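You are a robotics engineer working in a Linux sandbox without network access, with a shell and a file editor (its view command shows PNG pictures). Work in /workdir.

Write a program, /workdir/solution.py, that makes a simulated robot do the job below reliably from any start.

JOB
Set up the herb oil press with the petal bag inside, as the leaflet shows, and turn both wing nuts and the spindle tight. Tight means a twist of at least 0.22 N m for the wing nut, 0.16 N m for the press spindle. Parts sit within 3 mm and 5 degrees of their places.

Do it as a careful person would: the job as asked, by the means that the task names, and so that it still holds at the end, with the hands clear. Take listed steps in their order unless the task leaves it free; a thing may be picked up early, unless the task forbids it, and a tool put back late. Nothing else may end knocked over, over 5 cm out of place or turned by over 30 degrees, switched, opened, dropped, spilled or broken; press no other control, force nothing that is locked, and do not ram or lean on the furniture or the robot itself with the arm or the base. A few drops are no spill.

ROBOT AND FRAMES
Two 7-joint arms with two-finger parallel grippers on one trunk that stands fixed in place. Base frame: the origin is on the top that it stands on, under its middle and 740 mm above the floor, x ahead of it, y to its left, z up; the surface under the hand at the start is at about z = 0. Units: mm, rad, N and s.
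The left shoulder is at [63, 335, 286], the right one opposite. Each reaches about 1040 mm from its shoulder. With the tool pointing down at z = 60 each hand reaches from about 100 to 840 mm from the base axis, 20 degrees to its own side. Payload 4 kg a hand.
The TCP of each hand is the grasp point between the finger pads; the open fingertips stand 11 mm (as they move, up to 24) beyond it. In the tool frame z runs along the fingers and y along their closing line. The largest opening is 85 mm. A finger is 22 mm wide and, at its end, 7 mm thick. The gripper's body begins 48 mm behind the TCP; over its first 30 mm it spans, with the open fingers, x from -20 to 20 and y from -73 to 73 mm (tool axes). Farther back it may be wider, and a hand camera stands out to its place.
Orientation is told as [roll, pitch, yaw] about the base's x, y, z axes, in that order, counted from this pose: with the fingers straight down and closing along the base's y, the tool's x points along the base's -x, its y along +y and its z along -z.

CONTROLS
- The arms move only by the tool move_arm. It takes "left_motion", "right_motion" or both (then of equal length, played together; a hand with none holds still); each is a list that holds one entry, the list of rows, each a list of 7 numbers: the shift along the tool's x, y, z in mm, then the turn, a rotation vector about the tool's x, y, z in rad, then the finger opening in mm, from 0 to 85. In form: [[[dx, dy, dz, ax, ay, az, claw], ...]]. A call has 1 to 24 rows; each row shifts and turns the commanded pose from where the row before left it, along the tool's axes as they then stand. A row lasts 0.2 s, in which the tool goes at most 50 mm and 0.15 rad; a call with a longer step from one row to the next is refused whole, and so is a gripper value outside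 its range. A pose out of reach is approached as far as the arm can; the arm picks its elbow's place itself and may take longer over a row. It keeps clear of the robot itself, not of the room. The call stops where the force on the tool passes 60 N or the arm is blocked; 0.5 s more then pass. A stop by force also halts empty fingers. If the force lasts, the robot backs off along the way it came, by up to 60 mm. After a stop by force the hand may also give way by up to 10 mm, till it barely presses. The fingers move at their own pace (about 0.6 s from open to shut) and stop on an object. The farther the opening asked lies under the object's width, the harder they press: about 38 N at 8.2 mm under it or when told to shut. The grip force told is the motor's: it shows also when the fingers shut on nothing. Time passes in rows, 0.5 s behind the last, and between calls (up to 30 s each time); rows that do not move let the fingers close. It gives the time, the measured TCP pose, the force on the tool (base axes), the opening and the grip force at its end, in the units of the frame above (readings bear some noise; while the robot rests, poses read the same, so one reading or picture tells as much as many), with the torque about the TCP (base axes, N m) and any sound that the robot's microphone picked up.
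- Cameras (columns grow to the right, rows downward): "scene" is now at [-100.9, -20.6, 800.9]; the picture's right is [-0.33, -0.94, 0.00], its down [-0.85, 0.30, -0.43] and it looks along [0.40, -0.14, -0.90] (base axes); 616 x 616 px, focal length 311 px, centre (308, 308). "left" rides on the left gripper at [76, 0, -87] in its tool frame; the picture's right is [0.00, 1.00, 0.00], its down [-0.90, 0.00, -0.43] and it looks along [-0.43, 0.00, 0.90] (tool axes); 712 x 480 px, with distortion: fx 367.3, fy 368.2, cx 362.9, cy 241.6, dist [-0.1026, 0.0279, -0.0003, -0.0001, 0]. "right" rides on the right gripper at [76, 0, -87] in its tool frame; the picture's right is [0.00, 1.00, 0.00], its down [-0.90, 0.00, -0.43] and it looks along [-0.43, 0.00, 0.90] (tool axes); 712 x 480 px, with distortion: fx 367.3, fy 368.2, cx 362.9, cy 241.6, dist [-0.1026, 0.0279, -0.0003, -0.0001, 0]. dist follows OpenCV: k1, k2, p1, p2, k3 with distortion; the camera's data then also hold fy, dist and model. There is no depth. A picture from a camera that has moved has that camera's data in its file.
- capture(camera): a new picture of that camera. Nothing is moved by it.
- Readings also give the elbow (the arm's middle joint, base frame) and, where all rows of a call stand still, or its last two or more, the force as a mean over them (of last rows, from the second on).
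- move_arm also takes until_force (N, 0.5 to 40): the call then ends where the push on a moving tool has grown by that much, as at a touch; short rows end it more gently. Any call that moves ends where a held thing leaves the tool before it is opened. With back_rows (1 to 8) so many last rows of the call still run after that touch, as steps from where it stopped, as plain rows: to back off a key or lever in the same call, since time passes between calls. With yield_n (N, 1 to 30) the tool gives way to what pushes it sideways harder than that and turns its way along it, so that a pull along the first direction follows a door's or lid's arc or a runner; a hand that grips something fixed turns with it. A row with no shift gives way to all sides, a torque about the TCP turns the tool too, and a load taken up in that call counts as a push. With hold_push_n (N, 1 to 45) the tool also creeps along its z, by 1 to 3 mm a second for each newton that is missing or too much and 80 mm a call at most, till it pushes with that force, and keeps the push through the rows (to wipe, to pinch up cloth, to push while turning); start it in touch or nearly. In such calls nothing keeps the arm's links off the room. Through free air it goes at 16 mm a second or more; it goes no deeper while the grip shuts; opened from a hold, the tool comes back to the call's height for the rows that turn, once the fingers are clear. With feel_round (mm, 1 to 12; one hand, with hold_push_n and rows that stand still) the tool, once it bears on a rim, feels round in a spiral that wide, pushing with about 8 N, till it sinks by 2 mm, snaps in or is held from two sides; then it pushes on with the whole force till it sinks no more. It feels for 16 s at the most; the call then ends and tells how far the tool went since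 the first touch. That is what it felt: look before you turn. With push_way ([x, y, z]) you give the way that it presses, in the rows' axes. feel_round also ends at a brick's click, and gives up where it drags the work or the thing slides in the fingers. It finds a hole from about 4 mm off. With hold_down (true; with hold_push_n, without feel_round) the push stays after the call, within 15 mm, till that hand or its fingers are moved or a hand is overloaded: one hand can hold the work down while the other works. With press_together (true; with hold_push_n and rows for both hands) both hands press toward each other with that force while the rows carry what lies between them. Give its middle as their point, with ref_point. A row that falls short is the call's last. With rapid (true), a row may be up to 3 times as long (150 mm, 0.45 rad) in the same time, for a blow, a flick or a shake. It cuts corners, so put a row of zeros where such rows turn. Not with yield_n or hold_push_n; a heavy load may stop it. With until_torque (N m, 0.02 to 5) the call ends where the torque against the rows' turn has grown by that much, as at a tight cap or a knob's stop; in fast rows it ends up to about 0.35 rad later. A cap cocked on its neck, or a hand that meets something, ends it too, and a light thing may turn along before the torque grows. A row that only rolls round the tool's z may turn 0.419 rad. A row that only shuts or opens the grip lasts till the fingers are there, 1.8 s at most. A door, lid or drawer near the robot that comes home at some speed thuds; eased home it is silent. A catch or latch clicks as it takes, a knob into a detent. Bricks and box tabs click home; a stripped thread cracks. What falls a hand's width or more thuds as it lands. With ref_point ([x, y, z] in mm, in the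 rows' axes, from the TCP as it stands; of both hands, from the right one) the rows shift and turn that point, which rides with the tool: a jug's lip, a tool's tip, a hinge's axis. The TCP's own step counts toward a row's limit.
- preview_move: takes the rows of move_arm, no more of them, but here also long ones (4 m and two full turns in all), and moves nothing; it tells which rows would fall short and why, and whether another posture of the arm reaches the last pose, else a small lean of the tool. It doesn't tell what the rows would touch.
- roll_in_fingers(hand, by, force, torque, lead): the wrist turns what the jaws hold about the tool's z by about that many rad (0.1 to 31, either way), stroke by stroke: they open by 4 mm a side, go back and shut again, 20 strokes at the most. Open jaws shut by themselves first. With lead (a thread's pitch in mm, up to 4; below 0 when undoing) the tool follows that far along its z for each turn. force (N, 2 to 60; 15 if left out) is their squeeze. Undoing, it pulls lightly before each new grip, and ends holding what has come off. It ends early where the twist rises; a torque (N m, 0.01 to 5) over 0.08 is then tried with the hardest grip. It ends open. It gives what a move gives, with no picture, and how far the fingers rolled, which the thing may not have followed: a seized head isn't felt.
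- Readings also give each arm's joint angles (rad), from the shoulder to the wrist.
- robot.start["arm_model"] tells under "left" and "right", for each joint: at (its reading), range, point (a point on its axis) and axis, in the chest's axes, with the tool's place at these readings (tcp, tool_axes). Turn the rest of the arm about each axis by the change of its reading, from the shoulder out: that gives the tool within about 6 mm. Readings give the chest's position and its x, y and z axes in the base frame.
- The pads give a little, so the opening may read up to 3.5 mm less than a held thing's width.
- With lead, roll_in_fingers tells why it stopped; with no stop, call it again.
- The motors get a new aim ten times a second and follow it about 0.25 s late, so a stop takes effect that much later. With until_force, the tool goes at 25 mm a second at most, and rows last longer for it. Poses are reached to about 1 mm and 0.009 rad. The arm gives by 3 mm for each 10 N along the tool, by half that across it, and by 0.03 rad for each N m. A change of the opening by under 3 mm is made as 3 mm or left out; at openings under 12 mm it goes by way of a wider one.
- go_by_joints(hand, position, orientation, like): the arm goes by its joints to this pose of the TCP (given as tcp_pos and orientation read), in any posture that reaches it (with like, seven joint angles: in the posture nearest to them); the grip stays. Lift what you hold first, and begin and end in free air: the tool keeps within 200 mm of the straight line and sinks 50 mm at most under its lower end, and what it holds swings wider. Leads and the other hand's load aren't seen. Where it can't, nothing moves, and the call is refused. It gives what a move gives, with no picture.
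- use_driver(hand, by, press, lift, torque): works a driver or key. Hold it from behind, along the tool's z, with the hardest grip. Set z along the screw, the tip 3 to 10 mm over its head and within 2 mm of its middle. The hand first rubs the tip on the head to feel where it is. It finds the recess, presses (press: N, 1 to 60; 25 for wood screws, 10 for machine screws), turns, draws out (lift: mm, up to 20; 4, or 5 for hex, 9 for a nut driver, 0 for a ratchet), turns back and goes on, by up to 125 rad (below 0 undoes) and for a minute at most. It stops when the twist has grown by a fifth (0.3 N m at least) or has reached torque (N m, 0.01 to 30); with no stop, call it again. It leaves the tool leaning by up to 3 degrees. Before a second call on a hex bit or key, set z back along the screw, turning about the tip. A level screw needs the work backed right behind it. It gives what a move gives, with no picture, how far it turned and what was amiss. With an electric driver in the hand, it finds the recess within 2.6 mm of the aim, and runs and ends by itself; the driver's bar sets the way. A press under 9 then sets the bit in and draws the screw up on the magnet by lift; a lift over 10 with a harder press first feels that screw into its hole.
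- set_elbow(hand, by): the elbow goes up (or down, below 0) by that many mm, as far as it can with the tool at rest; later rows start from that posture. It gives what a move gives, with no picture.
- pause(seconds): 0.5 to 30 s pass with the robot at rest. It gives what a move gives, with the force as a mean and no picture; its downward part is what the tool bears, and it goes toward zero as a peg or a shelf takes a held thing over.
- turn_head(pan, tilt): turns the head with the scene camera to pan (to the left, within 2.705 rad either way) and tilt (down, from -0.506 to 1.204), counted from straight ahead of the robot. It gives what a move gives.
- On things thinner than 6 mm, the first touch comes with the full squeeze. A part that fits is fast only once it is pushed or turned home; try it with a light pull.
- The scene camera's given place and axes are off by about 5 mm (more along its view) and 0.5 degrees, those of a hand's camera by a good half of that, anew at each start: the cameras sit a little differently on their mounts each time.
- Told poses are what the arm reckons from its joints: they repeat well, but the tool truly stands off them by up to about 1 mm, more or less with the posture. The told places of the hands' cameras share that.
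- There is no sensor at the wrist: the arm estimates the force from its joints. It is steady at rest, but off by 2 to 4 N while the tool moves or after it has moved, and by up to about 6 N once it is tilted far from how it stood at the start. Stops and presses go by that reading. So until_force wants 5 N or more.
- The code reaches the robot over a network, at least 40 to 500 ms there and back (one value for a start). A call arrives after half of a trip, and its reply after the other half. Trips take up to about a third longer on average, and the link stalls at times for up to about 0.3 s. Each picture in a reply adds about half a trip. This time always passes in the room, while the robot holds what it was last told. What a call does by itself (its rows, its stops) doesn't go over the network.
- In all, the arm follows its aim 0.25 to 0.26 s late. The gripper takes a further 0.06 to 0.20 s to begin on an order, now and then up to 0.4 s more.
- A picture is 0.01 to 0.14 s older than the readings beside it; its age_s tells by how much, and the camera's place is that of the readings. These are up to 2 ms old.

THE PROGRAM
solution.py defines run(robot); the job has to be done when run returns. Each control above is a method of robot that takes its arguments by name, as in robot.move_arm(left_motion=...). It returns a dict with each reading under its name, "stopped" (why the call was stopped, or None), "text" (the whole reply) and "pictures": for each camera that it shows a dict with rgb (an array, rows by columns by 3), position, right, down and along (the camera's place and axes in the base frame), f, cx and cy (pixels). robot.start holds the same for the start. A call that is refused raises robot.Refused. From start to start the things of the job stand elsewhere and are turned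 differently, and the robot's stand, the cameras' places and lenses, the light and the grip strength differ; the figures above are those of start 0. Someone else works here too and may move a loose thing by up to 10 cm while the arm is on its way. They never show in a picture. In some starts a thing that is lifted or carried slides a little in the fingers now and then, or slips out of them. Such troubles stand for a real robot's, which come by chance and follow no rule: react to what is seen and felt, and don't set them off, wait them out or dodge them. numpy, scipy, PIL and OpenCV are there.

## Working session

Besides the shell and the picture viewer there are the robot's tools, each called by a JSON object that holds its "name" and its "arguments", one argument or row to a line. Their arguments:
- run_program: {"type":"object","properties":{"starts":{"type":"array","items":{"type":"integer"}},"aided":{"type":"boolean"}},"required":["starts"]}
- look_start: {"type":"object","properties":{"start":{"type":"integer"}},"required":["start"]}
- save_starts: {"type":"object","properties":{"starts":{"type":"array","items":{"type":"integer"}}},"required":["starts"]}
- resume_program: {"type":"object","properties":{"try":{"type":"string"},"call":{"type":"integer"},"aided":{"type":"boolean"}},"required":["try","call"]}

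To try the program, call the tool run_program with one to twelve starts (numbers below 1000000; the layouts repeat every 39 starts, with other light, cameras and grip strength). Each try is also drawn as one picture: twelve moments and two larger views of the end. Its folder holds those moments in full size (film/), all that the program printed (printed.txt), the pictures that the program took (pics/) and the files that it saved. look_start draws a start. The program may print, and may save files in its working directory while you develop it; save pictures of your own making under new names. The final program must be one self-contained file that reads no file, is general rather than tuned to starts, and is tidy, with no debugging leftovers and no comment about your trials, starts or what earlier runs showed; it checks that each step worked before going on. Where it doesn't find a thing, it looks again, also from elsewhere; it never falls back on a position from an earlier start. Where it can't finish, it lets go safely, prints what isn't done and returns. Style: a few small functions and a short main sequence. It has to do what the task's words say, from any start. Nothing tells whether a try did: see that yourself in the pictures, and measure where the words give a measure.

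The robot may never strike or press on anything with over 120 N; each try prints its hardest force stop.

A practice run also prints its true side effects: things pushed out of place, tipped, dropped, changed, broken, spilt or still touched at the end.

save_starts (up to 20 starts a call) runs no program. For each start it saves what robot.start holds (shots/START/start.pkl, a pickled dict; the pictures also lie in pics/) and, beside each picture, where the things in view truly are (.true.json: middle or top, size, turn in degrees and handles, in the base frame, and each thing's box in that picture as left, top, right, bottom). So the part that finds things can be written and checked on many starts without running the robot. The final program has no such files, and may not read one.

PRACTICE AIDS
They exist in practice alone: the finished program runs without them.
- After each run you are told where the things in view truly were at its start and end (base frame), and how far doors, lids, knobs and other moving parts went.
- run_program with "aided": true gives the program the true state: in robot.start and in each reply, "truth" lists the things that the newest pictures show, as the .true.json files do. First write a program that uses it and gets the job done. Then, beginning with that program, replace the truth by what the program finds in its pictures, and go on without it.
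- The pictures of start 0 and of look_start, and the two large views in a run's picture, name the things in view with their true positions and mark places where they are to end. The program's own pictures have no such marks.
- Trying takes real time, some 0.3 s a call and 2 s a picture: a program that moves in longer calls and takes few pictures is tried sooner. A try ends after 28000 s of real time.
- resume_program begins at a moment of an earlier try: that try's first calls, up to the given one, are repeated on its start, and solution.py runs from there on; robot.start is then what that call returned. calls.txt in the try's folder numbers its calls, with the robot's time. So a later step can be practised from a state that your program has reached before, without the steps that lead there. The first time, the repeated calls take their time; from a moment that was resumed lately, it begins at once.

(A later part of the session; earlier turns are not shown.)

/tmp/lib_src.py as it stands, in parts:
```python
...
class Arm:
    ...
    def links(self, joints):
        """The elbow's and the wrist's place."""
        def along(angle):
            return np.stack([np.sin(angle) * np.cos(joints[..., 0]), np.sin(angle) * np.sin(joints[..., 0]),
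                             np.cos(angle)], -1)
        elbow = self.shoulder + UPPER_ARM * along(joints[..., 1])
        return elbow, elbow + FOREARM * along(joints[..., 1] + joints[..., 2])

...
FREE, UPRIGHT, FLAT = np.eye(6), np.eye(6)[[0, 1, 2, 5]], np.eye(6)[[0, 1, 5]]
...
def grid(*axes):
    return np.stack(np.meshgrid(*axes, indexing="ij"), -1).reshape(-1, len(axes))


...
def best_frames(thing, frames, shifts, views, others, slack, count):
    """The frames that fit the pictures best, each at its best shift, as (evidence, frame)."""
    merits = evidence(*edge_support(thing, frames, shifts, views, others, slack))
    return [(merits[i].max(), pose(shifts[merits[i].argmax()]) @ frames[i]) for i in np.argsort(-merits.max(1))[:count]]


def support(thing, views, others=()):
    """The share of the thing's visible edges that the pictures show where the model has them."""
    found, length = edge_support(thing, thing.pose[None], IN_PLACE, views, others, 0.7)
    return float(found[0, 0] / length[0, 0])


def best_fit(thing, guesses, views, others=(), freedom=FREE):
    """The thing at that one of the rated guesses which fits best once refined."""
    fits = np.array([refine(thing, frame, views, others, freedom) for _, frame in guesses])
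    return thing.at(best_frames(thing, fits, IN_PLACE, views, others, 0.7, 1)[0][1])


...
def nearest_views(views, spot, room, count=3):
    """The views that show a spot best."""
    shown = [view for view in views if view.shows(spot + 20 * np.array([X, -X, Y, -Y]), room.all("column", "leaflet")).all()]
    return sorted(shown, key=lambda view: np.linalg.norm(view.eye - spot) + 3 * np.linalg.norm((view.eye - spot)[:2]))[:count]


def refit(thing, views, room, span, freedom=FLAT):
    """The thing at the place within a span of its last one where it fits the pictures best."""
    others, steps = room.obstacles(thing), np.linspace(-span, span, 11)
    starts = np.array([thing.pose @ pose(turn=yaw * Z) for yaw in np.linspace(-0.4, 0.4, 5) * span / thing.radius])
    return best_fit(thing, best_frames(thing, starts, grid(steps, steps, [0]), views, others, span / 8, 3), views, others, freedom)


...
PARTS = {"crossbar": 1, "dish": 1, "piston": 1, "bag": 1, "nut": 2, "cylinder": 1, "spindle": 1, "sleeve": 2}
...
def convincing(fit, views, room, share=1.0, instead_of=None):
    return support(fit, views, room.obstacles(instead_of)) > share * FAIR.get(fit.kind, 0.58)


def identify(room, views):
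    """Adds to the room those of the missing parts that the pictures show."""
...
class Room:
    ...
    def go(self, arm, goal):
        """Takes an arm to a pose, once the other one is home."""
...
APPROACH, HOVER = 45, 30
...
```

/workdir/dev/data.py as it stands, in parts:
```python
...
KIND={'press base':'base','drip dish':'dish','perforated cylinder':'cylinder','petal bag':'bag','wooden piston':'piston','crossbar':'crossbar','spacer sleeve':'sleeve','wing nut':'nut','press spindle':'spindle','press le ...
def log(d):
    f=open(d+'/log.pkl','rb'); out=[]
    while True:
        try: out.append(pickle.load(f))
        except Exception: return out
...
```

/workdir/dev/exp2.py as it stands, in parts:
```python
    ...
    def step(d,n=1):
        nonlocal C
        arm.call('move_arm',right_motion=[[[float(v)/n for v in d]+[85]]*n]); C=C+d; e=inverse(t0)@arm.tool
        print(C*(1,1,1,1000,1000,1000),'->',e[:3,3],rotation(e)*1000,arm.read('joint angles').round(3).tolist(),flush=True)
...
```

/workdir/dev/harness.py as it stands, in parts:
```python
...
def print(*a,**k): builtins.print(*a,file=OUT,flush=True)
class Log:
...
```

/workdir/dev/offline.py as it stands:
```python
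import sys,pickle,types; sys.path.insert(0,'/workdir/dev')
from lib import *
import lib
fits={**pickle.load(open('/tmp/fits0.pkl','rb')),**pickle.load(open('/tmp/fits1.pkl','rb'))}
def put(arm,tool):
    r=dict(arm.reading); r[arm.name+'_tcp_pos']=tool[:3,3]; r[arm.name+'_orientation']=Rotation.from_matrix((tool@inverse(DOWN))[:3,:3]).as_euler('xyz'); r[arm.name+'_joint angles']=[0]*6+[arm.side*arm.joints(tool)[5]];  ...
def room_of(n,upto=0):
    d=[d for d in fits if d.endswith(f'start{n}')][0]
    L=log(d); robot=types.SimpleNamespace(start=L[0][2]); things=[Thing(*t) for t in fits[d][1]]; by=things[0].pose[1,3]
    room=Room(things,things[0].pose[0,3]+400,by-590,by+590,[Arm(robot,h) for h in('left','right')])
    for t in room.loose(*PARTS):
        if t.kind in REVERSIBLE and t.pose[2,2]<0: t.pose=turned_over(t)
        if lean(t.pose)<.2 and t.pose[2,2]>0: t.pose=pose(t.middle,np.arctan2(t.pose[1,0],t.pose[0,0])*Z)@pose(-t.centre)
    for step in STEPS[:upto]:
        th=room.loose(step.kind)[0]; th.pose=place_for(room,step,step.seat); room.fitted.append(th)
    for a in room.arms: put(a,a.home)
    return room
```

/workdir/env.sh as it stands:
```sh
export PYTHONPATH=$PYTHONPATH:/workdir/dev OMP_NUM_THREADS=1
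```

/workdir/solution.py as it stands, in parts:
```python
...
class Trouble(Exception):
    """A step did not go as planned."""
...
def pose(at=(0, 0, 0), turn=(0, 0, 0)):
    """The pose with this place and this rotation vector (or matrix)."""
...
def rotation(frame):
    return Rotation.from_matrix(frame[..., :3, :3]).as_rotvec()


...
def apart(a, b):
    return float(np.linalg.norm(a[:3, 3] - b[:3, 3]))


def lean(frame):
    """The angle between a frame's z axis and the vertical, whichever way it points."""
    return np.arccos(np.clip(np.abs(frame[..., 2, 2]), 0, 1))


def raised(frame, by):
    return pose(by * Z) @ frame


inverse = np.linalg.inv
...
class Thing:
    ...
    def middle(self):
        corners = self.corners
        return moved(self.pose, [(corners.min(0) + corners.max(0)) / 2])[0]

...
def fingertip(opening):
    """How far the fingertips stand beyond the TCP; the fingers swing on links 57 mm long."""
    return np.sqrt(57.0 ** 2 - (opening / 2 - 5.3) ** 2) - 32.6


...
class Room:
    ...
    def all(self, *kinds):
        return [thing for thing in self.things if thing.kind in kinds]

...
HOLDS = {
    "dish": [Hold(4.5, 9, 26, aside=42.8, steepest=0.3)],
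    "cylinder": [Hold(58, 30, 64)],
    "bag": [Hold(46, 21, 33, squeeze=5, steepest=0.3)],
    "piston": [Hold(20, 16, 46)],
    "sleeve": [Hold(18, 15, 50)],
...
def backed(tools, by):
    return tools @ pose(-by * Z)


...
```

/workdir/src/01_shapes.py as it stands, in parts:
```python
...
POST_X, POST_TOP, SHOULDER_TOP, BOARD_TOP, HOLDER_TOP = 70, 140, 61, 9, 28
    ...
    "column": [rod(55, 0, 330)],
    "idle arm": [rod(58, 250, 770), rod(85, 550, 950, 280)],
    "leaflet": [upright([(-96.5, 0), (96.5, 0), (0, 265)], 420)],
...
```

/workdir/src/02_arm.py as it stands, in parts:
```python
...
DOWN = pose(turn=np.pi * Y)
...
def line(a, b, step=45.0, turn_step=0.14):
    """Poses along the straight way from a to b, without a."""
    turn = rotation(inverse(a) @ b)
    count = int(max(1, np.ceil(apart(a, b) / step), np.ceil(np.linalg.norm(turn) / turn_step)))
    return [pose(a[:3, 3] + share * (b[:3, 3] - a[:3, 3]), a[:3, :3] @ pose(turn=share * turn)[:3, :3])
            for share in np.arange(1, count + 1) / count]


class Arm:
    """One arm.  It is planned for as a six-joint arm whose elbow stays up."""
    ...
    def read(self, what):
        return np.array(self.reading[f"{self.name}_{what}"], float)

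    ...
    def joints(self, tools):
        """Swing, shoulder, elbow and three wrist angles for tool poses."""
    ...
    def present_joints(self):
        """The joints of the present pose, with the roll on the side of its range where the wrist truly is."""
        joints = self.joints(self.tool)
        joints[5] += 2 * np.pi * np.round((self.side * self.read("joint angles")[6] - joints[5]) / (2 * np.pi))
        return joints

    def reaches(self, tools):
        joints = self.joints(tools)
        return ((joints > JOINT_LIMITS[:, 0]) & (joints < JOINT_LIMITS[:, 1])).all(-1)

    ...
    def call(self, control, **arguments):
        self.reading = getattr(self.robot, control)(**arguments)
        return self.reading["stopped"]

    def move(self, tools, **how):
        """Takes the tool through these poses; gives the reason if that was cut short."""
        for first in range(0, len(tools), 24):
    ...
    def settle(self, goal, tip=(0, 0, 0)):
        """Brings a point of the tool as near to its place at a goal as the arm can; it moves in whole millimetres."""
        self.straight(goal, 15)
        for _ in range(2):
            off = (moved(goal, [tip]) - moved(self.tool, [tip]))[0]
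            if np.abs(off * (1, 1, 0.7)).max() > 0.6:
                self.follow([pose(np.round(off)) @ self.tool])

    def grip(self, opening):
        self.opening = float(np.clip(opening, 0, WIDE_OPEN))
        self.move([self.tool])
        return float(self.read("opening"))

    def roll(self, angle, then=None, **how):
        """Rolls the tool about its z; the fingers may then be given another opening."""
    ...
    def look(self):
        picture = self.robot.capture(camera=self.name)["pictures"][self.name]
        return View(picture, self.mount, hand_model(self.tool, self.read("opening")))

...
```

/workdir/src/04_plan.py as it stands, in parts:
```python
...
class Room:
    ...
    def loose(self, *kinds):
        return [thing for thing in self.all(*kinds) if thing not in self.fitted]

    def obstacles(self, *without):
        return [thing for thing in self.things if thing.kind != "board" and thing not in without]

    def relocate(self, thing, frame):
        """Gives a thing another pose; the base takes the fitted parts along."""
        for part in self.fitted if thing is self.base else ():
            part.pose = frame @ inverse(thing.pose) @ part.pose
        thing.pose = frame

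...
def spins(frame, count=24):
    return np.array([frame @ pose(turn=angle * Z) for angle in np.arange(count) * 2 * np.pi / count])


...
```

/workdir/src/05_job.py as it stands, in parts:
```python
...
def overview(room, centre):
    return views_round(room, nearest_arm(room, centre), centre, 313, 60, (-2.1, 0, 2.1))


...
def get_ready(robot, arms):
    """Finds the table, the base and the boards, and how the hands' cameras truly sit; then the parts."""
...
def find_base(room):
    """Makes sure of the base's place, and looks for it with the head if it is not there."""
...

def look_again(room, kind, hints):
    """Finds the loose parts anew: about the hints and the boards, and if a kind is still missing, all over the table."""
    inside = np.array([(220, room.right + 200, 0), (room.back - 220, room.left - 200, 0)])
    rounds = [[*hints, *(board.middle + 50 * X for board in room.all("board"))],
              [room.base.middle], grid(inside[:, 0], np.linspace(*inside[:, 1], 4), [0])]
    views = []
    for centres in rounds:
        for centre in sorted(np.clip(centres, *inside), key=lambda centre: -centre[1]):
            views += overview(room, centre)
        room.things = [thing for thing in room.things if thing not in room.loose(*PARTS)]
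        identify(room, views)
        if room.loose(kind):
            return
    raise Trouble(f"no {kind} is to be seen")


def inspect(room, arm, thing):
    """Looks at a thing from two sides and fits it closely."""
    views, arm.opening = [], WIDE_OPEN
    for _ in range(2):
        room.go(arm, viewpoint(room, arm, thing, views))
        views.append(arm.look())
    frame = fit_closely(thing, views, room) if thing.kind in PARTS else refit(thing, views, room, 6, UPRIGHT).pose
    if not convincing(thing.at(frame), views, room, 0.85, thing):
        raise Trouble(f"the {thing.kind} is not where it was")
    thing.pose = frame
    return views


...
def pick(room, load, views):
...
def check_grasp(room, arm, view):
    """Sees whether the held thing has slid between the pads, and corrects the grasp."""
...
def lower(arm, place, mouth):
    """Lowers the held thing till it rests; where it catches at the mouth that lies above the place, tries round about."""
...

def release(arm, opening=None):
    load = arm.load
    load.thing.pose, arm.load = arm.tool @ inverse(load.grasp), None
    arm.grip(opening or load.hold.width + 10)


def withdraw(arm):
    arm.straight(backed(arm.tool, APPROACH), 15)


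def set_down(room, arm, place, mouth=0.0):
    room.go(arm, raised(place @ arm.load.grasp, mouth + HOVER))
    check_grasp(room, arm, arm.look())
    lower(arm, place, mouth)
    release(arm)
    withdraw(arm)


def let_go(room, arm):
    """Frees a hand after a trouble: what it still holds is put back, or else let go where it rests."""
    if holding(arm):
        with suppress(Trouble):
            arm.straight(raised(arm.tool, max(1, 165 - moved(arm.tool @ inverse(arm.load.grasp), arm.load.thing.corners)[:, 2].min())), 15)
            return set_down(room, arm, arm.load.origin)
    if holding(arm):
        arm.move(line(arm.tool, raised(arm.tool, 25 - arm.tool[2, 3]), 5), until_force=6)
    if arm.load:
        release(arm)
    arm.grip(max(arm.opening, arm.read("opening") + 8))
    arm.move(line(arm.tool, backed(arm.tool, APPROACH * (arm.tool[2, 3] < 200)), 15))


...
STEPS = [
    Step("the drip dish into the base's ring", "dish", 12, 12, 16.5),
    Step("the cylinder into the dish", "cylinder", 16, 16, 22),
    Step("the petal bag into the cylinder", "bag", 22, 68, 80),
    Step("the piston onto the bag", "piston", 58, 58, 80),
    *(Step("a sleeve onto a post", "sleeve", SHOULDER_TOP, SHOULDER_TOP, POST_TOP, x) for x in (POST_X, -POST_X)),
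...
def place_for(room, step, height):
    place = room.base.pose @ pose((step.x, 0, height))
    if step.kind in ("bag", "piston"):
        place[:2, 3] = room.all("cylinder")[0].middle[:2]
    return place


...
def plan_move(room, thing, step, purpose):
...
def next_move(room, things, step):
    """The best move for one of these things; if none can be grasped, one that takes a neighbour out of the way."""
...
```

```bash
cd /workdir; . ./env.sh; python3 - <<'E'
s=open('src/05_job.py').read()
old=s[s.index('def look_again('):s.index('def inspect(')]
s=s.replace(old,'''def look_again(room, kind, hints):
    """Looks for parts that are not where they were: about the hints and the boards, then all over the table."""
    inside = np.array([(220, room.right + 200, 0), (room.back - 220, room.left - 200, 0)])
    rounds = [[*hints, *(board.middle + 50 * X for board in room.all("board"))],
              [room.base.middle], grid(inside[:, 0], np.linspace(*inside[:, 1], 4), [0])]
    views = []
    for centres in rounds:
        for centre in sorted(np.clip(centres, *inside), key=lambda centre: -centre[1]):
            views += overview(room, centre)
        for thing in room.loose(*PARTS):
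            near = nearest_views(views, thing.middle, room)
            if not (near and convincing(refit(thing, near, room, 3), near, room, 1, thing)):
                room.things.remove(thing)
        identify(room, views)
        if room.loose(kind):
            return
    raise Trouble(f"no {kind} is to be seen")


''')
old=s[s.index('def set_down('):s.index('def let_go(')]
s=s.replace(old,'''def set_down(room, arm, place):
    mouth = HOLDER_TOP * (apart(place, room.all("holder")[0].pose) < 8)
    room.go(arm, raised(place @ arm.load.grasp, mouth + HOVER))
    check_grasp(room, arm, arm.look())
    lower(arm, place, mouth)
    release(arm)
    withdraw(arm)


''')
s=s.replace('''def release(arm, opening=None):
    load = arm.load
    load.thing.pose, arm.load = arm.tool @ inverse(load.grasp), None
    arm.grip(opening or load.hold.width + 10)
''','''def release(arm):
    load = arm.load
    load.thing.pose, arm.load = arm.tool @ inverse(load.grasp), None
    arm.grip(load.hold.width + 10)
''')
s+='''

def sight_base(room, view):
    """Corrects the base's place by a picture from just above it."""
    base = refit(room.base, [view], room, 6, UPRIGHT)
    if not convincing(base, [view], room, 0.85, room.base):
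        raise Trouble("the press base has been moved")
    room.relocate(room.base, base.pose)


def confirm(room, arm, thing, step, height):
    """Draws the hand back and sees whether a part stands in the press at a height; if not, finds out how it stands."""
    withdraw(arm)
    place, others = place_for(room, step, height), room.obstacles(thing)
    thing.pose = place @ pose(turn=rotation(inverse(place) @ thing.pose)[2] * Z)
    view = arm.look()
    sight_base(room, view)
    place = place_for(room, step, height)
    guesses = best_frames(thing, spins(place, 36 if step.pitch else 2), grid((-1, 0, 1), (-1, 0, 1), [0]), [view], others, 1, 2)
    fit = best_fit(thing, guesses, [view], others, FLAT)
    if convincing(fit, [view], room, 0.85, thing) and apart(fit.pose, place) < 2.5:
        thing.pose = fit.pose
    else:
        inspect(room, arm, thing)


def put_in(room, arm, step, place):
    """Lowers the held part into the press; a thread is started with a firm stroke about the part's own axis."""
    load, mouth, spin = arm.load, step.mouth - step.rest, inverse(place_for(room, step, step.rest)) @ place
    room.go(arm, raised(place @ load.grasp, mouth + HOVER))
    view = arm.look()
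    check_grasp(room, arm, view)
    sight_base(room, view)
    lower(arm, place_for(room, step, step.rest) @ spin, mouth)
    if step.pitch:
        part = arm.tool @ inverse(load.grasp)
        arm.move([part @ pose(-(1 + step.pitch * angle / (2 * np.pi)) * Z, -angle * Z) @ load.grasp for angle in np.linspace(0, 1.3, 11)])
    release(arm)
    confirm(room, arm, load.thing, step, step.rest if step.pitch else step.seat)


def bring(room, step):
    """Makes one move with a part that a step needs."""
    if not room.loose(step.kind):
        raise Trouble(f"no {step.kind} was seen")
    move = next_move(room, room.loose(step.kind), step)
    arm, thing = move.load.arm, move.load.thing
    if (move.purpose, thing.kind) == ("stand", "spindle"):
        inspect(room, arm, room.all("holder")[0])
    views = inspect(room, arm, thing)
    move = next_move(room, [thing], step) if thing.kind == step.kind else plan_move(room, thing, step, "shift")
    if not move.load or move.load.thing is not thing:
        return
    arm = move.load.arm
    room.tried[arm, move.load.hold.width, move.purpose] += 1
    pick(room, move.load, views)
    if move.purpose == "fit":
        put_in(room, arm, step, move.place)
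    else:
        set_down(room, arm, move.place)


# ---------------------------------------------------------------- turning tight

STROKE = (-1.7, 1.6)            # the last joint's angles between which the fingers drive a wing nut
NUT_LOOSE, NUT_CLEAR = 21, 48   # openings: round the hub without pinching it, and clear of the wings
NUT_TWIST, SPINDLE_TWIST = 0.45, 0.25


def twist_rises(arm):
    """Goes on in small steps from where a stroke met resistance; tells whether the nut is tight."""
    for _ in range(8):
        if abs(arm.read("torque")[2]) > NUT_TWIST:
            return True
        arm.roll(0.08)
    return abs(arm.read("torque")[2]) > NUT_TWIST


def turn_nut(arm):
    """Drives a wing nut by its wings, half a turn at a time, till it is tight."""
    arm.grip(NUT_LOOSE)
    for _ in range(24):
        if arm.roll(max(0.05, STROKE[1] - arm.present_joints()[5]), until_torque=0.33) and twist_rises(arm):
            arm.opening = NUT_LOOSE + 13
            return arm.roll(-0.5)
        if arm.present_joints()[5] > STROKE[1] - 0.1:
            arm.opening = NUT_CLEAR
            arm.roll(STROKE[0] - STROKE[1], then=NUT_LOOSE)
    raise Trouble("the wing nut does not get tight")


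def turn_spindle(arm, pitch):
    for _ in range(6):
        stopped = arm.call("roll_in_fingers", hand=arm.name, by=12.5, force=10, torque=SPINDLE_TWIST, lead=pitch)
        arm.opening = float(arm.read("opening"))
        if "torque asked for" in arm.reading["text"]:
            return arm.grip(arm.opening + 8)
        if stopped:
            break
    raise Trouble("the spindle does not get tight")


def tighten(room, thing, step):
    """Takes a started wing nut or spindle between the fingers, from straight above, and turns it tight."""
    hold, heading = HOLDS[thing.kind][0], np.arctan2(thing.pose[1, 0], thing.pose[0, 0]) + HOLDS[thing.kind][0].bearings[0]
    at = place_for(room, step, thing.pose[2, 3] - room.base.pose[2, 3] + hold.low + fingertip(hold.width))[:3, 3]
    tools = spins(pose(at, (heading - np.pi / 2) * Z), len(hold.bearings)) @ DOWN
    options = [(np.linalg.norm(at - arm.tool[:3, 3]) / 1000 + abs(arm.joints(tool)[5] + 0.05), arm, tool)
               for arm, tool in product(room.arms, tools) if arm.reaches(tool)]
    if not options:
        raise Trouble(f"the {thing.kind} is out of reach")
    arm = min(options, key=lambda option: apart(option[1].tool, option[2]))[1]
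    tool = min((option for option in options if option[1] is arm), key=lambda option: option[0])[2]
    arm.opening = hold.width + 12
    room.go(arm, backed(tool, 30))
    arm.move(line(arm.tool, tool, 5), until_force=8)
    if apart(arm.tool, tool) > 4:
        raise Trouble(f"something is in the way of the {thing.kind}")
    arm.settle(tool)
    if thing.kind == "nut":
        turn_nut(arm)
    else:
        turn_spindle(arm, step.pitch)
    confirm(room, arm, thing, step, step.seat)


# ---------------------------------------------------------------- the job

def in_press(room, thing, step, highest):
    """Whether a part stands straight on a step's axis, between its seat and a height."""
    local = inverse(place_for(room, step, 0)) @ thing.pose
    return np.hypot(*local[:2, 3]) < 3 and step.seat - 3 < local[2, 3] < highest + 3 and local[2, 2] > np.cos(0.08)


def advance(room, step):
    """Does the next thing that a step needs; tells whether the step is done."""
    highest = step.rest if step.pitch else step.seat
    thing = next((thing for thing in room.loose(step.kind) if in_press(room, thing, step, highest)), None)
    if thing is None:
        bring(room, step)
        return False
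    if step.pitch:
        tighten(room, thing, step)
    if in_press(room, thing, step, step.seat):
        room.fitted.append(thing)
    return thing in room.fitted


def recover(room, step):
    hints = [arm.tool[:3, 3] for arm in room.arms if apart(arm.tool, arm.home) > 30]
    for arm in room.arms:
        let_go(room, arm)
    find_base(room)
    look_again(room, step.kind, hints)


def carry_out(room, step):
    room.tried.clear()
    troubles = []
    for _ in range(14):
        try:
            if troubles and troubles[-1]:
                recover(room, step)
            if advance(room, step):
                return
            troubles.append(None)
        except Trouble as trouble:
            troubles.append(trouble)
            if sum(map(bool, troubles)) > 6:
                raise
    raise Trouble(f"the {step.kind} does not stay in its place")


def clear_hands(room):
    for arm in room.arms:
        with suppress(Trouble):
            let_go(room, arm)
            room.go(arm, arm.home)


def run(robot):
    room, open_steps = None, list(STEPS)
    try:
        room = get_ready(robot, [Arm(robot, name) for name in ("left", "right")])
        while open_steps:
            carry_out(room, open_steps[0])
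            open_steps.pop(0)
        print("The press is set up; both wing nuts and the spindle are tight.")
    except Trouble as trouble:
        print(f"Stopped because {trouble}. Not done: {'; '.join(step.name for step in open_steps)}.")
    if room:
        clear_hands(room)
'''
open('src/05_job.py','w').write(s)
s=open('src/02_arm.py').read()
s=s.replace('''        self.reading = getattr(self.robot, control)(**arguments)
        return''','''        try:
            self.reading = getattr(self.robot, control)(**arguments)
        except self.robot.Refused as refusal:
            raise Trouble(f"{control} was refused: {refusal}") from None
        return''')
open('src/02_arm.py','w').write(s)
E
cat > dev/hooks.py <<'E'


import sys, time, traceback, pickle, builtins; sys.path.insert(0,'/workdir/dev')
from harness import Log, print as say
from data import KIND
cv2.setNumThreads(1)
np.set_printoptions(precision=1,suppress=True,linewidth=200)
G=globals(); R=[None]; ROOM=[None]
def vs(thing,frame=None):
    tr=[t for t in R[0].truth or [] if KIND.get(t['name'])==thing.kind]; th=thing if frame is None else thing.at(frame)
    tilt=np.degrees(np.arccos(np.clip(th.pose[2,2],-1,1)))
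    if not tr: return f'{th.middle} t{tilt:.0f}'
    t=min(tr,key=lambda t:np.linalg.norm(th.middle-t['centre']))
    return f"{th.middle.round()} err{th.middle-t['centre']} t{tilt:.0f}/{t['tilt']:.0f}"
def hook(name,after=None,before=None):
    f=G[name]
    def g(*a,**k):
        t=time.process_time(); b=before(*a,**k) if before else None
        r=f(*a,**k)
        try:
            m=after(r,b,*a,**k) if after else ''
            if m is not None: say(f'{name} #{R[0].n} {m} [{time.process_time()-t:.0f}s]')
        except Exception: say(traceback.format_exc())
        return r
    G[name]=g
def ready(room,b,*a):
    ROOM[0]=room
    return ' '.join(f'{t.kind[:3]}{t.middle.round().astype(int)}' for t in room.loose(*PARTS))+' mounts '+str([np.r_[a.mount[:3,3],np.degrees(rotation(a.mount))] for a in room.arms])
hook('get_ready',ready)
hook('next_move',lambda m,b,*a: f"{m.load.thing.kind} {m.purpose} {m.cost:.0f} {m.load.arm.name} w{m.load.hold.width}/{m.load.opening} tilt {np.degrees(lean(m.load.origin@m.load.grasp)):.0f}>{np.degrees(lean(m.place@m.load.grasp)):.0f} to {m.place[:3,3].round()}")
hook('inspect',lambda v,b,room,arm,th: f'{th.kind} {vs(th)} moved {np.linalg.norm(b-th.middle):.1f} sup {support(th,v,room.obstacles(th)):.2f}',lambda room,arm,th: th.middle)
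hook('pick',lambda r,b,room,load,v: f'op {load.arm.load.opening} {vs(load.thing,load.arm.tool@inverse(load.arm.load.grasp))}')
hook('check_grasp',lambda r,b,room,arm,v: f'{vs(arm.load.thing)} sup {support(arm.load.thing,[v],room.obstacles(arm.load.thing)):.2f}'+(f' SLID {(inverse(b)@arm.load.grasp)[:3,3]} {np.degrees(rotation(inverse(b)@arm.load.grasp))}' if b is not arm.load.grasp else ''),lambda room,arm,v: arm.load.grasp)
hook('sight_base',lambda r,b,room,v: f'{vs(room.base)} by {room.base.middle-b} sup {support(room.base,[v],room.obstacles(room.base)):.2f}',lambda room,v: room.base.middle)
hook('lower',lambda r,b,arm,place,mouth: f'calls {R[0].n-b} off {(arm.tool@inverse(arm.load.grasp))[:3,3]-place[:3,3]} F{arm.read("force")} {vs(arm.load.thing,arm.tool@inverse(arm.load.grasp))}',lambda *a: R[0].n)
hook('confirm',lambda r,b,room,arm,th,step,h: f'{vs(th)} local {(inverse(place_for(room,step,h))@th.pose)[:3,3]}')
hook('turn_nut',lambda r,b,arm: f'calls {R[0].n-b}',lambda arm: R[0].n)
hook('twist_rises',lambda r,b,arm: f'{r} calls {R[0].n-b} T {arm.read("torque")[2]:.2f}',lambda arm: R[0].n)
hook('turn_spindle',lambda r,b,arm,p: f'calls {R[0].n-b}',lambda *a: R[0].n)
hook('look_again',lambda r,b,room,*a: ' '.join(f'{t.kind[:3]}{t.middle.round().astype(int)}' for t in room.loose(*PARTS)))
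hook('find_base',lambda r,b,room: vs(room.base))
def dump(room,step):
    pickle.dump(dict(n=R[0].n,step=STEPS.index(step),things=[(t.kind,t.pose,t in room.fitted) for t in room.things],walls=(room.back,room.right,room.left),mounts=[a.mount for a in room.arms],openings=[a.opening for a in room.arms],start={k:v for k,v in R[0].start.items() if k!='pictures'}),open(f'state_{R[0].n:04d}.pkl','wb'))
hook('advance',lambda *a: None,dump)
hook('carry_out',lambda r,b,room,step: f"==== {step.kind} done t={R[0].last['time_s']} real={time.time()-R[0].t0:.0f}")
_init=Trouble.__init__
def _told(self,*a):
    _init(self,*a); say(f'TROUBLE #{R[0].n}: {a[0]} @',' < '.join(f.name for f in traceback.extract_stack()[-2:-12:-1] if f.name not in ('g','run','<module>'))[:90])
Trouble.__init__=_told
_run=run
def run(robot):
    R[0]=Log(robot)
    try: _run(R[0])
    except Exception: say(traceback.format_exc()); builtins.print('CRASH',traceback.format_exc()[-300:])
E
cat > build.sh <<'E'
#!/bin/bash
# build.sh [dev files]: src/0*.py (+ dev files) -> solution.py
cd /workdir; cat src/0*.py "$@" > solution.py; python3 -c "import ast;ast.parse(open('solution.py').read())"; wc -l solution.py
E
cat > lg.sh <<'E'
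#!/bin/bash
# lg.sh rundir-prefix : hook lines only
for d in runs/$1*; do echo "## $d"; grep -v '^  #' $d/log.txt | cut -c1-${2:-200}; done
E
chmod +x build.sh lg.sh; ./build.sh dev/hooks.py; python3 -c "
import lib"; python3 -m pyflakes solution.py 2>&1 | head; grep -h "rose to the torque" -r runs/017*/log.txt runs/017*/printed.txt | head -2 | cut -c1-600
```

```text
1625 solution.py
python3.13: No module named pyflakes
  #95 t568.9 r roll_in_fingers {'by': 12.5,'force': 10,'torque': 0.25,'lead': 1.75} p[238.5,-99.1,189.8] o[-0.019,0.0,-2.017] F[0.0,0.4,-1.8] Tz-0.01 op/67.6 g0.1 q[0.4,0.2,-0.6,2.1,0.1,0.9,0.1] the twist at the wrist rose to the torque asked for {'fingers rolled': 11.833,'strokes': 7} [78.7|473]
stopped: the twist at the wrist rose to the torque asked for
grep: runs/017*/log.txt: No such file or directory
```

```bash
cd /workdir; python3 - <<'E'
s=open('src/05_job.py').read()
s=s.replace('''        if "torque asked for" in arm.reading["text"]:
            return arm.grip(arm.opening + 8)
        if stopped:
            break
''','''        if stopped and "torque" in stopped:
            return
        if stopped:
            break
''')
old=s[s.index('def tighten('):s.index('    arm.opening = hold.width + 12')]
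s=s.replace(old,'''def tighten(room, thing, step):
    """Takes a started wing nut or spindle between the fingers, from straight above, and turns it tight."""
    hold = HOLDS[thing.kind][0]
    at = place_for(room, step, 0)[:3, 3] * (1, 1, 0) + (thing.pose[2, 3] + hold.low + fingertip(hold.width)) * Z
    heading = np.arctan2(thing.pose[1, 0], thing.pose[0, 0]) - np.pi / 2
    tools = np.array([pose(at, (heading + bearing) * Z) @ DOWN for bearing in hold.bearings])
    arms = [arm for arm in room.arms if arm.reaches(tools).any()]
    if not arms:
        raise Trouble(f"the {thing.kind} is out of reach")
    arm = min(arms, key=lambda arm: apart(arm.tool, tools[0]))
    tool = tools[np.abs(arm.joints(tools)[:, 5] - np.mean(STROKE)).argmin()]
''')
open('src/05_job.py','w').write(s)
E
./build.sh dev/hooks.py
```

```text
1625 solution.py
```

{"name": "run_program", "arguments": {
  "starts": [35,1,4,27],
  "aided": true
}}

```text
start 35: the program ran to its end; ended at 3 s after 3 calls; force stops 0; side effects: none; picture: runs/020_start35/film.png
truly, at the start (base frame, mm): press base middle [238.0, -98.0, 70.0], turned -90.0 degrees; drip dish middle [212.0, 147.0, 22.0], turned -89.0 degrees; perforated cylinder middle [220.0, 247.0, 41.0], turned -89.0 degrees; petal bag middle [381.0, 135.0, 27.0], turned -176.0 degrees; wooden piston middle [418.0, 226.0, 29.0], turned -116.0 degrees; crossbar middle [273.0, -458.0, 24.0], turned 0.0 degrees; spacer sleeve middle [287.0, -416.0, 34.0], turned 109.0 degrees; spacer sleeve middle [351.0, -265.0, 34.0], turned 160.0 degrees; wing nut middle [188.0, -378.0, 21.0], turned 0.0 degrees; wing nut middle [273.0, -378.0, 21.0], turned 0.0 degrees; press spindle middle [358.0, -338.0, 51.0], turned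 180.0 degrees; press leaflet middle [525.0, -98.0, 133.0], turned -91.0 degrees; screw board middle [273.0, -378.0, 19.0], turned -90.0 degrees
truly, at the end (base frame, mm): press base middle [238.0, -98.0, 70.0], turned -90.0 degrees; drip dish middle [212.0, 147.0, 22.0], turned -89.0 degrees; perforated cylinder middle [220.0, 247.0, 41.0], turned -89.0 degrees; petal bag middle [381.0, 135.0, 27.0], turned -176.0 degrees; wooden piston middle [418.0, 226.0, 29.0], turned -116.0 degrees; crossbar middle [273.0, -458.0, 24.0], turned 0.0 degrees; spacer sleeve middle [287.0, -416.0, 34.0], turned 109.0 degrees; spacer sleeve middle [351.0, -265.0, 34.0], turned 160.0 degrees; wing nut middle [188.0, -378.0, 21.0], turned 0.0 degrees; wing nut middle [273.0, -378.0, 21.0], turned 0.0 degrees; press spindle middle [358.0, -338.0, 51.0], turned 180.0 degrees; press leaflet middle [525.0, -98.0, 133.0], turned -91.0 degrees; screw board middle [273.0, -378.0, 19.0], turned -90.0 degrees; dish board middle [271.0, 188.0, 5.0], turned -89.0 degrees
Stopped because go_by_joints was refused: it found no way there; nothing moved. Not done: the drip dish into the base's ring; the cylinder into the dish; the petal bag into the cylinder; the piston onto the bag; a sleeve onto a post; a sleeve onto a post; the crossbar onto the sleeves; a wing nut onto a post, tight; a wing nut onto a post, tight; the spindle into the crossbar, tight.

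start 1: the program ran to its end; ended at 2 s after 3 calls; force stops 0; side effects: none; picture: runs/020_start1/film.png
truly, at the start (base frame, mm): press base middle [238.0, 2.0, 70.0], turned -90.0 degrees; drip dish middle [198.0, 254.0, 22.0], turned -92.0 degrees; perforated cylinder middle [371.0, 385.0, 41.0], turned -10.0 degrees; petal bag middle [426.0, 286.0, 23.0], turned -108.0 degrees; wooden piston middle [342.0, 188.0, 32.0], turned 10.0 degrees; crossbar middle [344.0, -394.0, 21.0], turned -23.0 degrees; spacer sleeve middle [311.0, -119.0, 9.0], turned -180.0 degrees; spacer sleeve middle [260.0, -283.0, 34.0], turned 25.0 degrees; wing nut middle [188.0, -278.0, 21.0], turned 0.0 degrees; wing nut middle [290.0, -319.0, 18.0], turned 179.0 degrees; press spindle middle [388.0, -285.0, 20.0], turned -91.0 degrees; press leaflet middle [525.0, -1.0, 133.0], turned -89.0 degrees; dish board middle [259.0, 291.0, 5.0], turned -92.0 degrees; screw board middle [273.0, -278.0, 19.0], turned -90.0 degrees
truly, at the end (base frame, mm): press base middle [238.0, 2.0, 70.0], turned -90.0 degrees; drip dish middle [198.0, 254.0, 22.0], turned -92.0 degrees; perforated cylinder middle [371.0, 385.0, 41.0], turned -10.0 degrees; petal bag middle [426.0, 286.0, 23.0], turned -108.0 degrees; wooden piston middle [342.0, 188.0, 32.0], turned 10.0 degrees; crossbar middle [344.0, -394.0, 21.0], turned -23.0 degrees; spacer sleeve middle [311.0, -119.0, 9.0], turned -180.0 degrees; spacer sleeve middle [260.0, -283.0, 34.0], turned 25.0 degrees; wing nut middle [188.0, -278.0, 21.0], turned 0.0 degrees; wing nut middle [290.0, -319.0, 18.0], turned 179.0 degrees; press spindle middle [388.0, -285.0, 20.0], turned -91.0 degrees; press leaflet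 middle [525.0, -1.0, 133.0], turned -89.0 degrees; screw board middle [273.0, -278.0, 19.0], turned -90.0 degrees; dish board middle [259.0, 291.0, 5.0], turned -92.0 degrees
Stopped because go_by_joints was refused: it found no way there; nothing moved. Not done: the drip dish into the base's ring; the cylinder into the dish; the petal bag into the cylinder; the piston onto the bag; a sleeve onto a post; a sleeve onto a post; the crossbar onto the sleeves; a wing nut onto a post, tight; a wing nut onto a post, tight; the spindle into the crossbar, tight.

start 4: the program ran to its end; ended at 3 s after 3 calls; force stops 0; side effects: none; picture: runs/020_start4/film.png
truly, at the start (base frame, mm): press base middle [238.0, -148.0, 70.0], turned -90.0 degrees; drip dish middle [209.0, 107.0, 22.0], turned -82.0 degrees; perforated cylinder middle [377.0, 260.0, 41.0], turned 104.0 degrees; petal bag middle [350.0, 143.0, 27.0], turned -111.0 degrees; wooden piston middle [296.0, 215.0, 32.0], turned -78.0 degrees; crossbar middle [273.0, -508.0, 24.0], turned 0.0 degrees; spacer sleeve middle [287.0, -580.0, 9.0], turned 0.0 degrees; spacer sleeve middle [451.0, -411.0, 9.0], turned -93.0 degrees; wing nut middle [281.0, -451.0, 18.0], turned 33.0 degrees; press spindle middle [384.0, -371.0, 25.0], turned -104.0 degrees; press leaflet middle [533.0, -165.0, 133.0], turned -89.0 degrees; screw board middle [273.0, -428.0, 19.0], turned -90.0 degrees; dish board middle [263.0, 155.0, 5.0], turned -82.0 degrees
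truly, at the end (base frame, mm): press base middle [238.0, -148.0, 70.0], turned -90.0 degrees; drip dish middle [209.0, 107.0, 22.0], turned -82.0 degrees; perforated cylinder middle [377.0, 260.0, 41.0], turned 104.0 degrees; petal bag middle [350.0, 143.0, 27.0], turned -111.0 degrees; wooden piston middle [296.0, 215.0, 32.0], turned -78.0 degrees; crossbar middle [273.0, -508.0, 24.0], turned 0.0 degrees; spacer sleeve middle [287.0, -580.0, 9.0], turned 0.0 degrees; spacer sleeve middle [451.0, -411.0, 9.0], turned -93.0 degrees; wing nut middle [281.0, -451.0, 18.0], turned 33.0 degrees; press spindle middle [384.0, -371.0, 25.0], turned -104.0 degrees; screw board middle [273.0, -428.0, 19.0], turned -90.0 degrees; press leaflet middle [533.0, -165.0, 133.0], turned -89.0 degrees; dish board middle [263.0, 155.0, 5.0], turned -82.0 degrees
Stopped because go_by_joints was refused: it found no way there; nothing moved. Not done: the drip dish into the base's ring; the cylinder into the dish; the petal bag into the cylinder; the piston onto the bag; a sleeve onto a post; a sleeve onto a post; the crossbar onto the sleeves; a wing nut onto a post, tight; a wing nut onto a post, tight; the spindle into the crossbar, tight.

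start 27: the program ran to its end; ended at 3 s after 3 calls; force stops 0; side effects: none; picture: runs/020_start27/film.png
truly, at the start (base frame, mm): press base middle [326.0, 46.0, 70.0], turned -6.0 degrees; drip dish middle [281.0, 297.0, 22.0], turned -90.0 degrees; perforated cylinder middle [384.0, 394.0, 41.0], turned -6.0 degrees; petal bag middle [465.0, 496.0, 23.0], turned -5.0 degrees; wooden piston middle [402.0, 270.0, 32.0], turned -70.0 degrees; crossbar middle [373.0, -308.0, 24.0], turned 0.0 degrees; spacer sleeve middle [387.0, -270.0, 34.0], turned -178.0 degrees; spacer sleeve middle [402.0, -123.0, 34.0], turned -179.0 degrees; wing nut middle [436.0, -259.0, 18.0], turned 103.0 degrees; wing nut middle [419.0, -166.0, 18.0], turned 163.0 degrees; press spindle middle [483.0, -100.0, 21.0], turned 85.0 degrees; dish board middle [341.0, 337.0, 5.0], turned -90.0 degrees; press leaflet middle [631.0, 12.0, 133.0], turned -90.0 degrees; screw board middle [373.0, -228.0, 19.0], turned -90.0 degrees
truly, at the end (base frame, mm): press base middle [326.0, 46.0, 70.0], turned -6.0 degrees; drip dish middle [281.0, 297.0, 22.0], turned -90.0 degrees; perforated cylinder middle [384.0, 394.0, 41.0], turned -6.0 degrees; petal bag middle [465.0, 496.0, 23.0], turned -5.0 degrees; wooden piston middle [402.0, 270.0, 32.0], turned -70.0 degrees; crossbar middle [373.0, -308.0, 24.0], turned 0.0 degrees; spacer sleeve middle [387.0, -270.0, 34.0], turned -178.0 degrees; spacer sleeve middle [402.0, -123.0, 34.0], turned -179.0 degrees; wing nut middle [436.0, -259.0, 18.0], turned 103.0 degrees; wing nut middle [419.0, -166.0, 18.0], turned 163.0 degrees; press spindle middle [483.0, -100.0, 21.0], turned 85.0 degrees; screw board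 middle [373.0, -228.0, 19.0], turned -90.0 degrees; press leaflet middle [631.0, 12.0, 133.0], turned -90.0 degrees; dish board middle [341.0, 337.0, 5.0], turned -90.0 degrees
Stopped because go_by_joints was refused: it found no way there; nothing moved. Not done: the drip dish into the base's ring; the cylinder into the dish; the petal bag into the cylinder; the piston onto the bag; a sleeve onto a post; a sleeve onto a post; the crossbar onto the sleeves; a wing nut onto a post, tight; a wing nut onto a post, tight; the spindle into the crossbar, tight.
```

```bash
cd /workdir; . ./env.sh; cat > /tmp/t15.py <<'E'
from offline import *
room=room_of(1); a=room.arms[0]
print([j for j in a.robot.start['arm_model']['left']['range']])
for x,z in [(260,580),(260,500),(260,450),(260,400),(200,450),(200,500),(300,450),(330,450),(150,500)]:
    t=pose((a.shoulder[0]+x,a.shoulder[1],z),np.pi*Z)@DOWN; j=a.joints(t); print(x,z,j,a.reaches(t),a.links(j))
E
python3 /tmp/t15.py; grep -n "home" src/*.py | cut -c1-170
```

```text
[[-3.05433, 3.05433], [-2.19911, 2.19911], [-3.05433, 3.05433], [0.03491, 2.53073], [-3.05433, 3.05433], [-2.04204, 2.04204], [-3.05433, 3.05433]]
260 580 [0.   0.01 0.94 0.   2.19 0.  ] False (array([ 64.54, 335.5 , 706.68]), array([320.2, 335.5, 889.5]))
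260 500 [ 0.   -0.09  1.32  0.    1.91  0.  ] True (array([ 23.74, 335.5 , 705.12]), array([320.2, 335.5, 809.5]))
260 450 [ 0.   -0.12  1.51  0.    1.75  0.  ] True (array([ 10.88, 335.5 , 703.8 ]), array([320.2, 335.5, 759.5]))
260 400 [ 0.   -0.13  1.68  0.    1.59  0.  ] True (array([  5.96, 335.5 , 703.19]), array([320.2, 335.5, 709.5]))
200 450 [ 0.   -0.26  1.61  0.    1.78  0.  ] True (array([-46.95, 335.5 , 692.83]), array([260.2, 335.5, 759.5]))
200 500 [ 0.   -0.22  1.43  0.    1.94  0.  ] False (array([-32.99, 335.5 , 696.25]), array([260.2, 335.5, 809.5]))
300 450 [ 0.   -0.02  1.42  0.    1.74  0.  ] True (array([ 50.39, 335.5 , 706.59]), array([360.2, 335.5, 759.5]))
330 450 [0.   0.05 1.35 0.   1.74 0.  ] True (array([ 80.45, 335.5 , 706.21]), array([390.2, 335.5, 759.5]))
150 500 [ 0.   -0.33  1.49  0.    1.98  0.  ] False (array([-77.72, 335.5 , 683.46]), array([210.2, 335.5, 809.5]))
src/02_arm.py:27:        self.home = pose((*self.shoulder[:2] + 260 * X[:2], 580), np.pi * Z) @ DOWN
src/02_arm.py:139:        """Draws the hand up and in, and brings the arm home in the posture that it is planned for."""
src/02_arm.py:142:        swing, shoulder, elbow, *wrist = self.joints(self.home)
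src/02_arm.py:144:        self.call("go_by_joints", hand=self.name, position=self.home[:3, 3].tolist(), orientation=[0, 0, np.pi],
src/04_plan.py:79:        """Takes an arm to a pose, once the other one is home."""
src/04_plan.py:81:            if other is not arm and apart(other.tool, other.home) > 30:
src/04_plan.py:82:                other.follow(self.way(other, other.home))
src/04_plan.py:315:        costs.append(effort(room, arm, tools, arm.joints(arm.home), thing))
src/05_job.py:55:        room.go(arm, arm.home)
src/05_job.py:408:    hints = [arm.tool[:3, 3] for arm in room.arms if apart(arm.tool, arm.home) > 30]
src/05_job.py:436:            room.go(arm, arm.home)
```

```bash
cd /workdir; sed -i 's/260 \* X\[:2\], 580)/260 * X[:2], 490)/' src/02_arm.py; sed -i 's/rod(85, 550, 950, 280)/rod(85, 470, 870, 270)/' src/01_shapes.py; ./build.sh dev/hooks.py
```

```text
1625 solution.py
```

{"name": "run_program", "arguments": {
  "starts": [35,1,4,27],
  "aided": true
}}

```text
start 35: the program ran to its end; ended at 1304 s after 708 calls; force stops 0; side effects: none; picture: runs/021_start35/film.png
truly, at the start (base frame, mm): press base middle [238.0, -98.0, 70.0], turned -90.0 degrees; drip dish middle [212.0, 147.0, 22.0], turned -89.0 degrees; perforated cylinder middle [220.0, 247.0, 41.0], turned -89.0 degrees; petal bag middle [381.0, 135.0, 27.0], turned -176.0 degrees; wooden piston middle [418.0, 226.0, 29.0], turned -116.0 degrees; crossbar middle [273.0, -458.0, 24.0], turned 0.0 degrees; spacer sleeve middle [287.0, -416.0, 34.0], turned 109.0 degrees; spacer sleeve middle [351.0, -265.0, 34.0], turned 160.0 degrees; wing nut middle [188.0, -378.0, 21.0], turned 0.0 degrees; wing nut middle [273.0, -378.0, 21.0], turned 0.0 degrees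; press spindle middle [358.0, -338.0, 51.0], turned 180.0 degrees; press leaflet middle [525.0, -98.0, 133.0], turned -91.0 degrees; screw board middle [273.0, -378.0, 19.0], turned -90.0 degrees
truly, at the end (base frame, mm): press base middle [238.0, -98.0, 70.0], turned -90.0 degrees; drip dish middle [239.0, -98.0, 25.0], turned -42.0 degrees; perforated cylinder middle [238.0, -98.0, 48.0], turned -105.0 degrees; wooden piston middle [237.0, -98.0, 81.0], turned 126.0 degrees; crossbar middle [237.0, -98.0, 117.0], turned 90.0 degrees; spacer sleeve middle [238.0, -168.0, 85.0], turned 160.0 degrees; spacer sleeve middle [238.0, -28.0, 86.0], turned -159.0 degrees; wing nut middle [238.0, -168.0, 136.0], turned 31.0 degrees; wing nut middle [360.0, -112.0, 8.0], turned -175.0 degrees; press spindle middle [358.0, -338.0, 51.0], turned 180.0 degrees
Stopped because the nut does not stay in its place. Not done: a wing nut onto a post, tight; the spindle into the crossbar, tight.

start 1: the program ran to its end; ended at 1332 s after 675 calls; force stops 0; side effects: none; picture: runs/021_start1/film.png
truly, at the start (base frame, mm): press base middle [238.0, 2.0, 70.0], turned -90.0 degrees; drip dish middle [198.0, 254.0, 22.0], turned -92.0 degrees; perforated cylinder middle [371.0, 385.0, 41.0], turned -10.0 degrees; petal bag middle [426.0, 286.0, 23.0], turned -108.0 degrees; wooden piston middle [342.0, 188.0, 32.0], turned 10.0 degrees; crossbar middle [344.0, -394.0, 21.0], turned -23.0 degrees; spacer sleeve middle [311.0, -119.0, 9.0], turned -180.0 degrees; spacer sleeve middle [260.0, -283.0, 34.0], turned 25.0 degrees; wing nut middle [188.0, -278.0, 21.0], turned 0.0 degrees; wing nut middle [290.0, -319.0, 18.0], turned 179.0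 degrees; press spindle middle [388.0, -285.0, 20.0], turned -91.0 degrees; press leaflet middle [525.0, -1.0, 133.0], turned -89.0 degrees; dish board middle [259.0, 291.0, 5.0], turned -92.0 degrees; screw board middle [273.0, -278.0, 19.0], turned -90.0 degrees
truly, at the end (base frame, mm): press base middle [238.0, 2.0, 70.0], turned -90.0 degrees; drip dish middle [238.0, 2.0, 25.0], turned -49.0 degrees; perforated cylinder middle [239.0, 2.0, 48.0], turned -88.0 degrees; wooden piston middle [239.0, 2.0, 81.0], turned -21.0 degrees; crossbar middle [238.0, 2.0, 117.0], turned 90.0 degrees; spacer sleeve middle [238.0, 71.0, 85.0], turned -15.0 degrees; spacer sleeve middle [238.0, -69.0, 85.0], turned 67.0 degrees; wing nut middle [238.0, -68.0, 136.0], turned -81.0 degrees; wing nut middle [238.0, 72.0, 136.0], turned 47.0 degrees; press spindle middle [268.0, -230.0, 25.0], turned -66.0 degrees
Stopped because the fingers did not get the spindle. Not done: the spindle into the crossbar, tight.

start 4: the program ran to its end; ended at 470 s after 212 calls; force stops 0; side effects: none; picture: runs/021_start4/film.png
truly, at the start (base frame, mm): press base middle [238.0, -148.0, 70.0], turned -90.0 degrees; drip dish middle [209.0, 107.0, 22.0], turned -82.0 degrees; perforated cylinder middle [377.0, 260.0, 41.0], turned 104.0 degrees; petal bag middle [350.0, 143.0, 27.0], turned -111.0 degrees; wooden piston middle [296.0, 215.0, 32.0], turned -78.0 degrees; crossbar middle [273.0, -508.0, 24.0], turned 0.0 degrees; spacer sleeve middle [287.0, -580.0, 9.0], turned 0.0 degrees; spacer sleeve middle [451.0, -411.0, 9.0], turned -93.0 degrees; wing nut middle [281.0, -451.0, 18.0], turned 33.0 degrees; press spindle middle [384.0, -371.0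, 25.0], turned -104.0 degrees; press leaflet middle [533.0, -165.0, 133.0], turned -89.0 degrees; screw board middle [273.0, -428.0, 19.0], turned -90.0 degrees; dish board middle [263.0, 155.0, 5.0], turned -82.0 degrees
truly, at the end (base frame, mm): press base middle [238.0, -148.0, 70.0], turned -90.0 degrees; drip dish middle [209.0, 107.0, 22.0], turned -82.0 degrees; perforated cylinder middle [377.0, 260.0, 41.0], turned 104.0 degrees; petal bag middle [350.0, 143.0, 27.0], turned -111.0 degrees; wooden piston middle [296.0, 215.0, 32.0], turned -78.0 degrees; crossbar middle [273.0, -508.0, 24.0], turned 0.0 degrees; spacer sleeve middle [287.0, -580.0, 9.0], turned 0.0 degrees; spacer sleeve middle [451.0, -411.0, 9.0], turned -93.0 degrees; wing nut middle [188.0, -428.0, 21.0], turned 0.0 degrees; wing nut middle [281.0, -451.0, 18.0], turned 33.0 degrees; press spindle middle [384.0, -371.0, 25.0], turned -104.0 degrees; desk fan cord middle [371.0, 603.0, 171.0]; desk fan plug middle [636.0, 560.0, 290.0], turned -90.0 degrees
Stopped because set_elbow was refused: 409.71393493187 is not a number from -400 to 400. Not done: the drip dish into the base's ring; the cylinder into the dish; the petal bag into the cylinder; the piston onto the bag; a sleeve onto a post; a sleeve onto a post; the crossbar onto the sleeves; a wing nut onto a post, tight; a wing nut onto a post, tight; the spindle into the crossbar, tight.

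start 27: the program ran to its end; ended at 1667 s after 720 calls; force stops 0; side effects: none; picture: runs/021_start27/film.png
truly, at the start (base frame, mm): press base middle [326.0, 46.0, 70.0], turned -6.0 degrees; drip dish middle [281.0, 297.0, 22.0], turned -90.0 degrees; perforated cylinder middle [384.0, 394.0, 41.0], turned -6.0 degrees; petal bag middle [465.0, 496.0, 23.0], turned -5.0 degrees; wooden piston middle [402.0, 270.0, 32.0], turned -70.0 degrees; crossbar middle [373.0, -308.0, 24.0], turned 0.0 degrees; spacer sleeve middle [387.0, -270.0, 34.0], turned -178.0 degrees; spacer sleeve middle [402.0, -123.0, 34.0], turned -179.0 degrees; wing nut middle [436.0, -259.0, 18.0], turned 103.0 degrees; wing nut middle [419.0, -166.0, 18.0], turned 163.0 degrees; press spindle middle [483.0, -100.0, 21.0], turned 85.0 degrees; dish board middle [341.0, 337.0, 5.0], turned -90.0 degrees; press leaflet middle [631.0, 12.0, 133.0], turned -90.0 degrees; screw board middle [373.0, -228.0, 19.0], turned -90.0 degrees
truly, at the end (base frame, mm): press base middle [326.0, 45.0, 70.0], turned -6.0 degrees; drip dish middle [326.0, 45.0, 25.0], turned -145.0 degrees; perforated cylinder middle [326.0, 45.0, 48.0], turned -62.0 degrees; wooden piston middle [327.0, 45.0, 81.0], turned -106.0 degrees; crossbar middle [326.0, 46.0, 117.0], turned -6.0 degrees; spacer sleeve middle [256.0, 53.0, 85.0], turned -130.0 degrees; spacer sleeve middle [395.0, 38.0, 85.0], turned -158.0 degrees; wing nut middle [395.0, 38.0, 136.0], turned 35.0 degrees; wing nut middle [256.0, 53.0, 136.0], turned 52.0 degrees; press spindle middle [459.0, -188.0, 51.0], turned -113.0 degrees
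Stopped because the fingers did not get the spindle. Not done: the spindle into the crossbar, tight.
```

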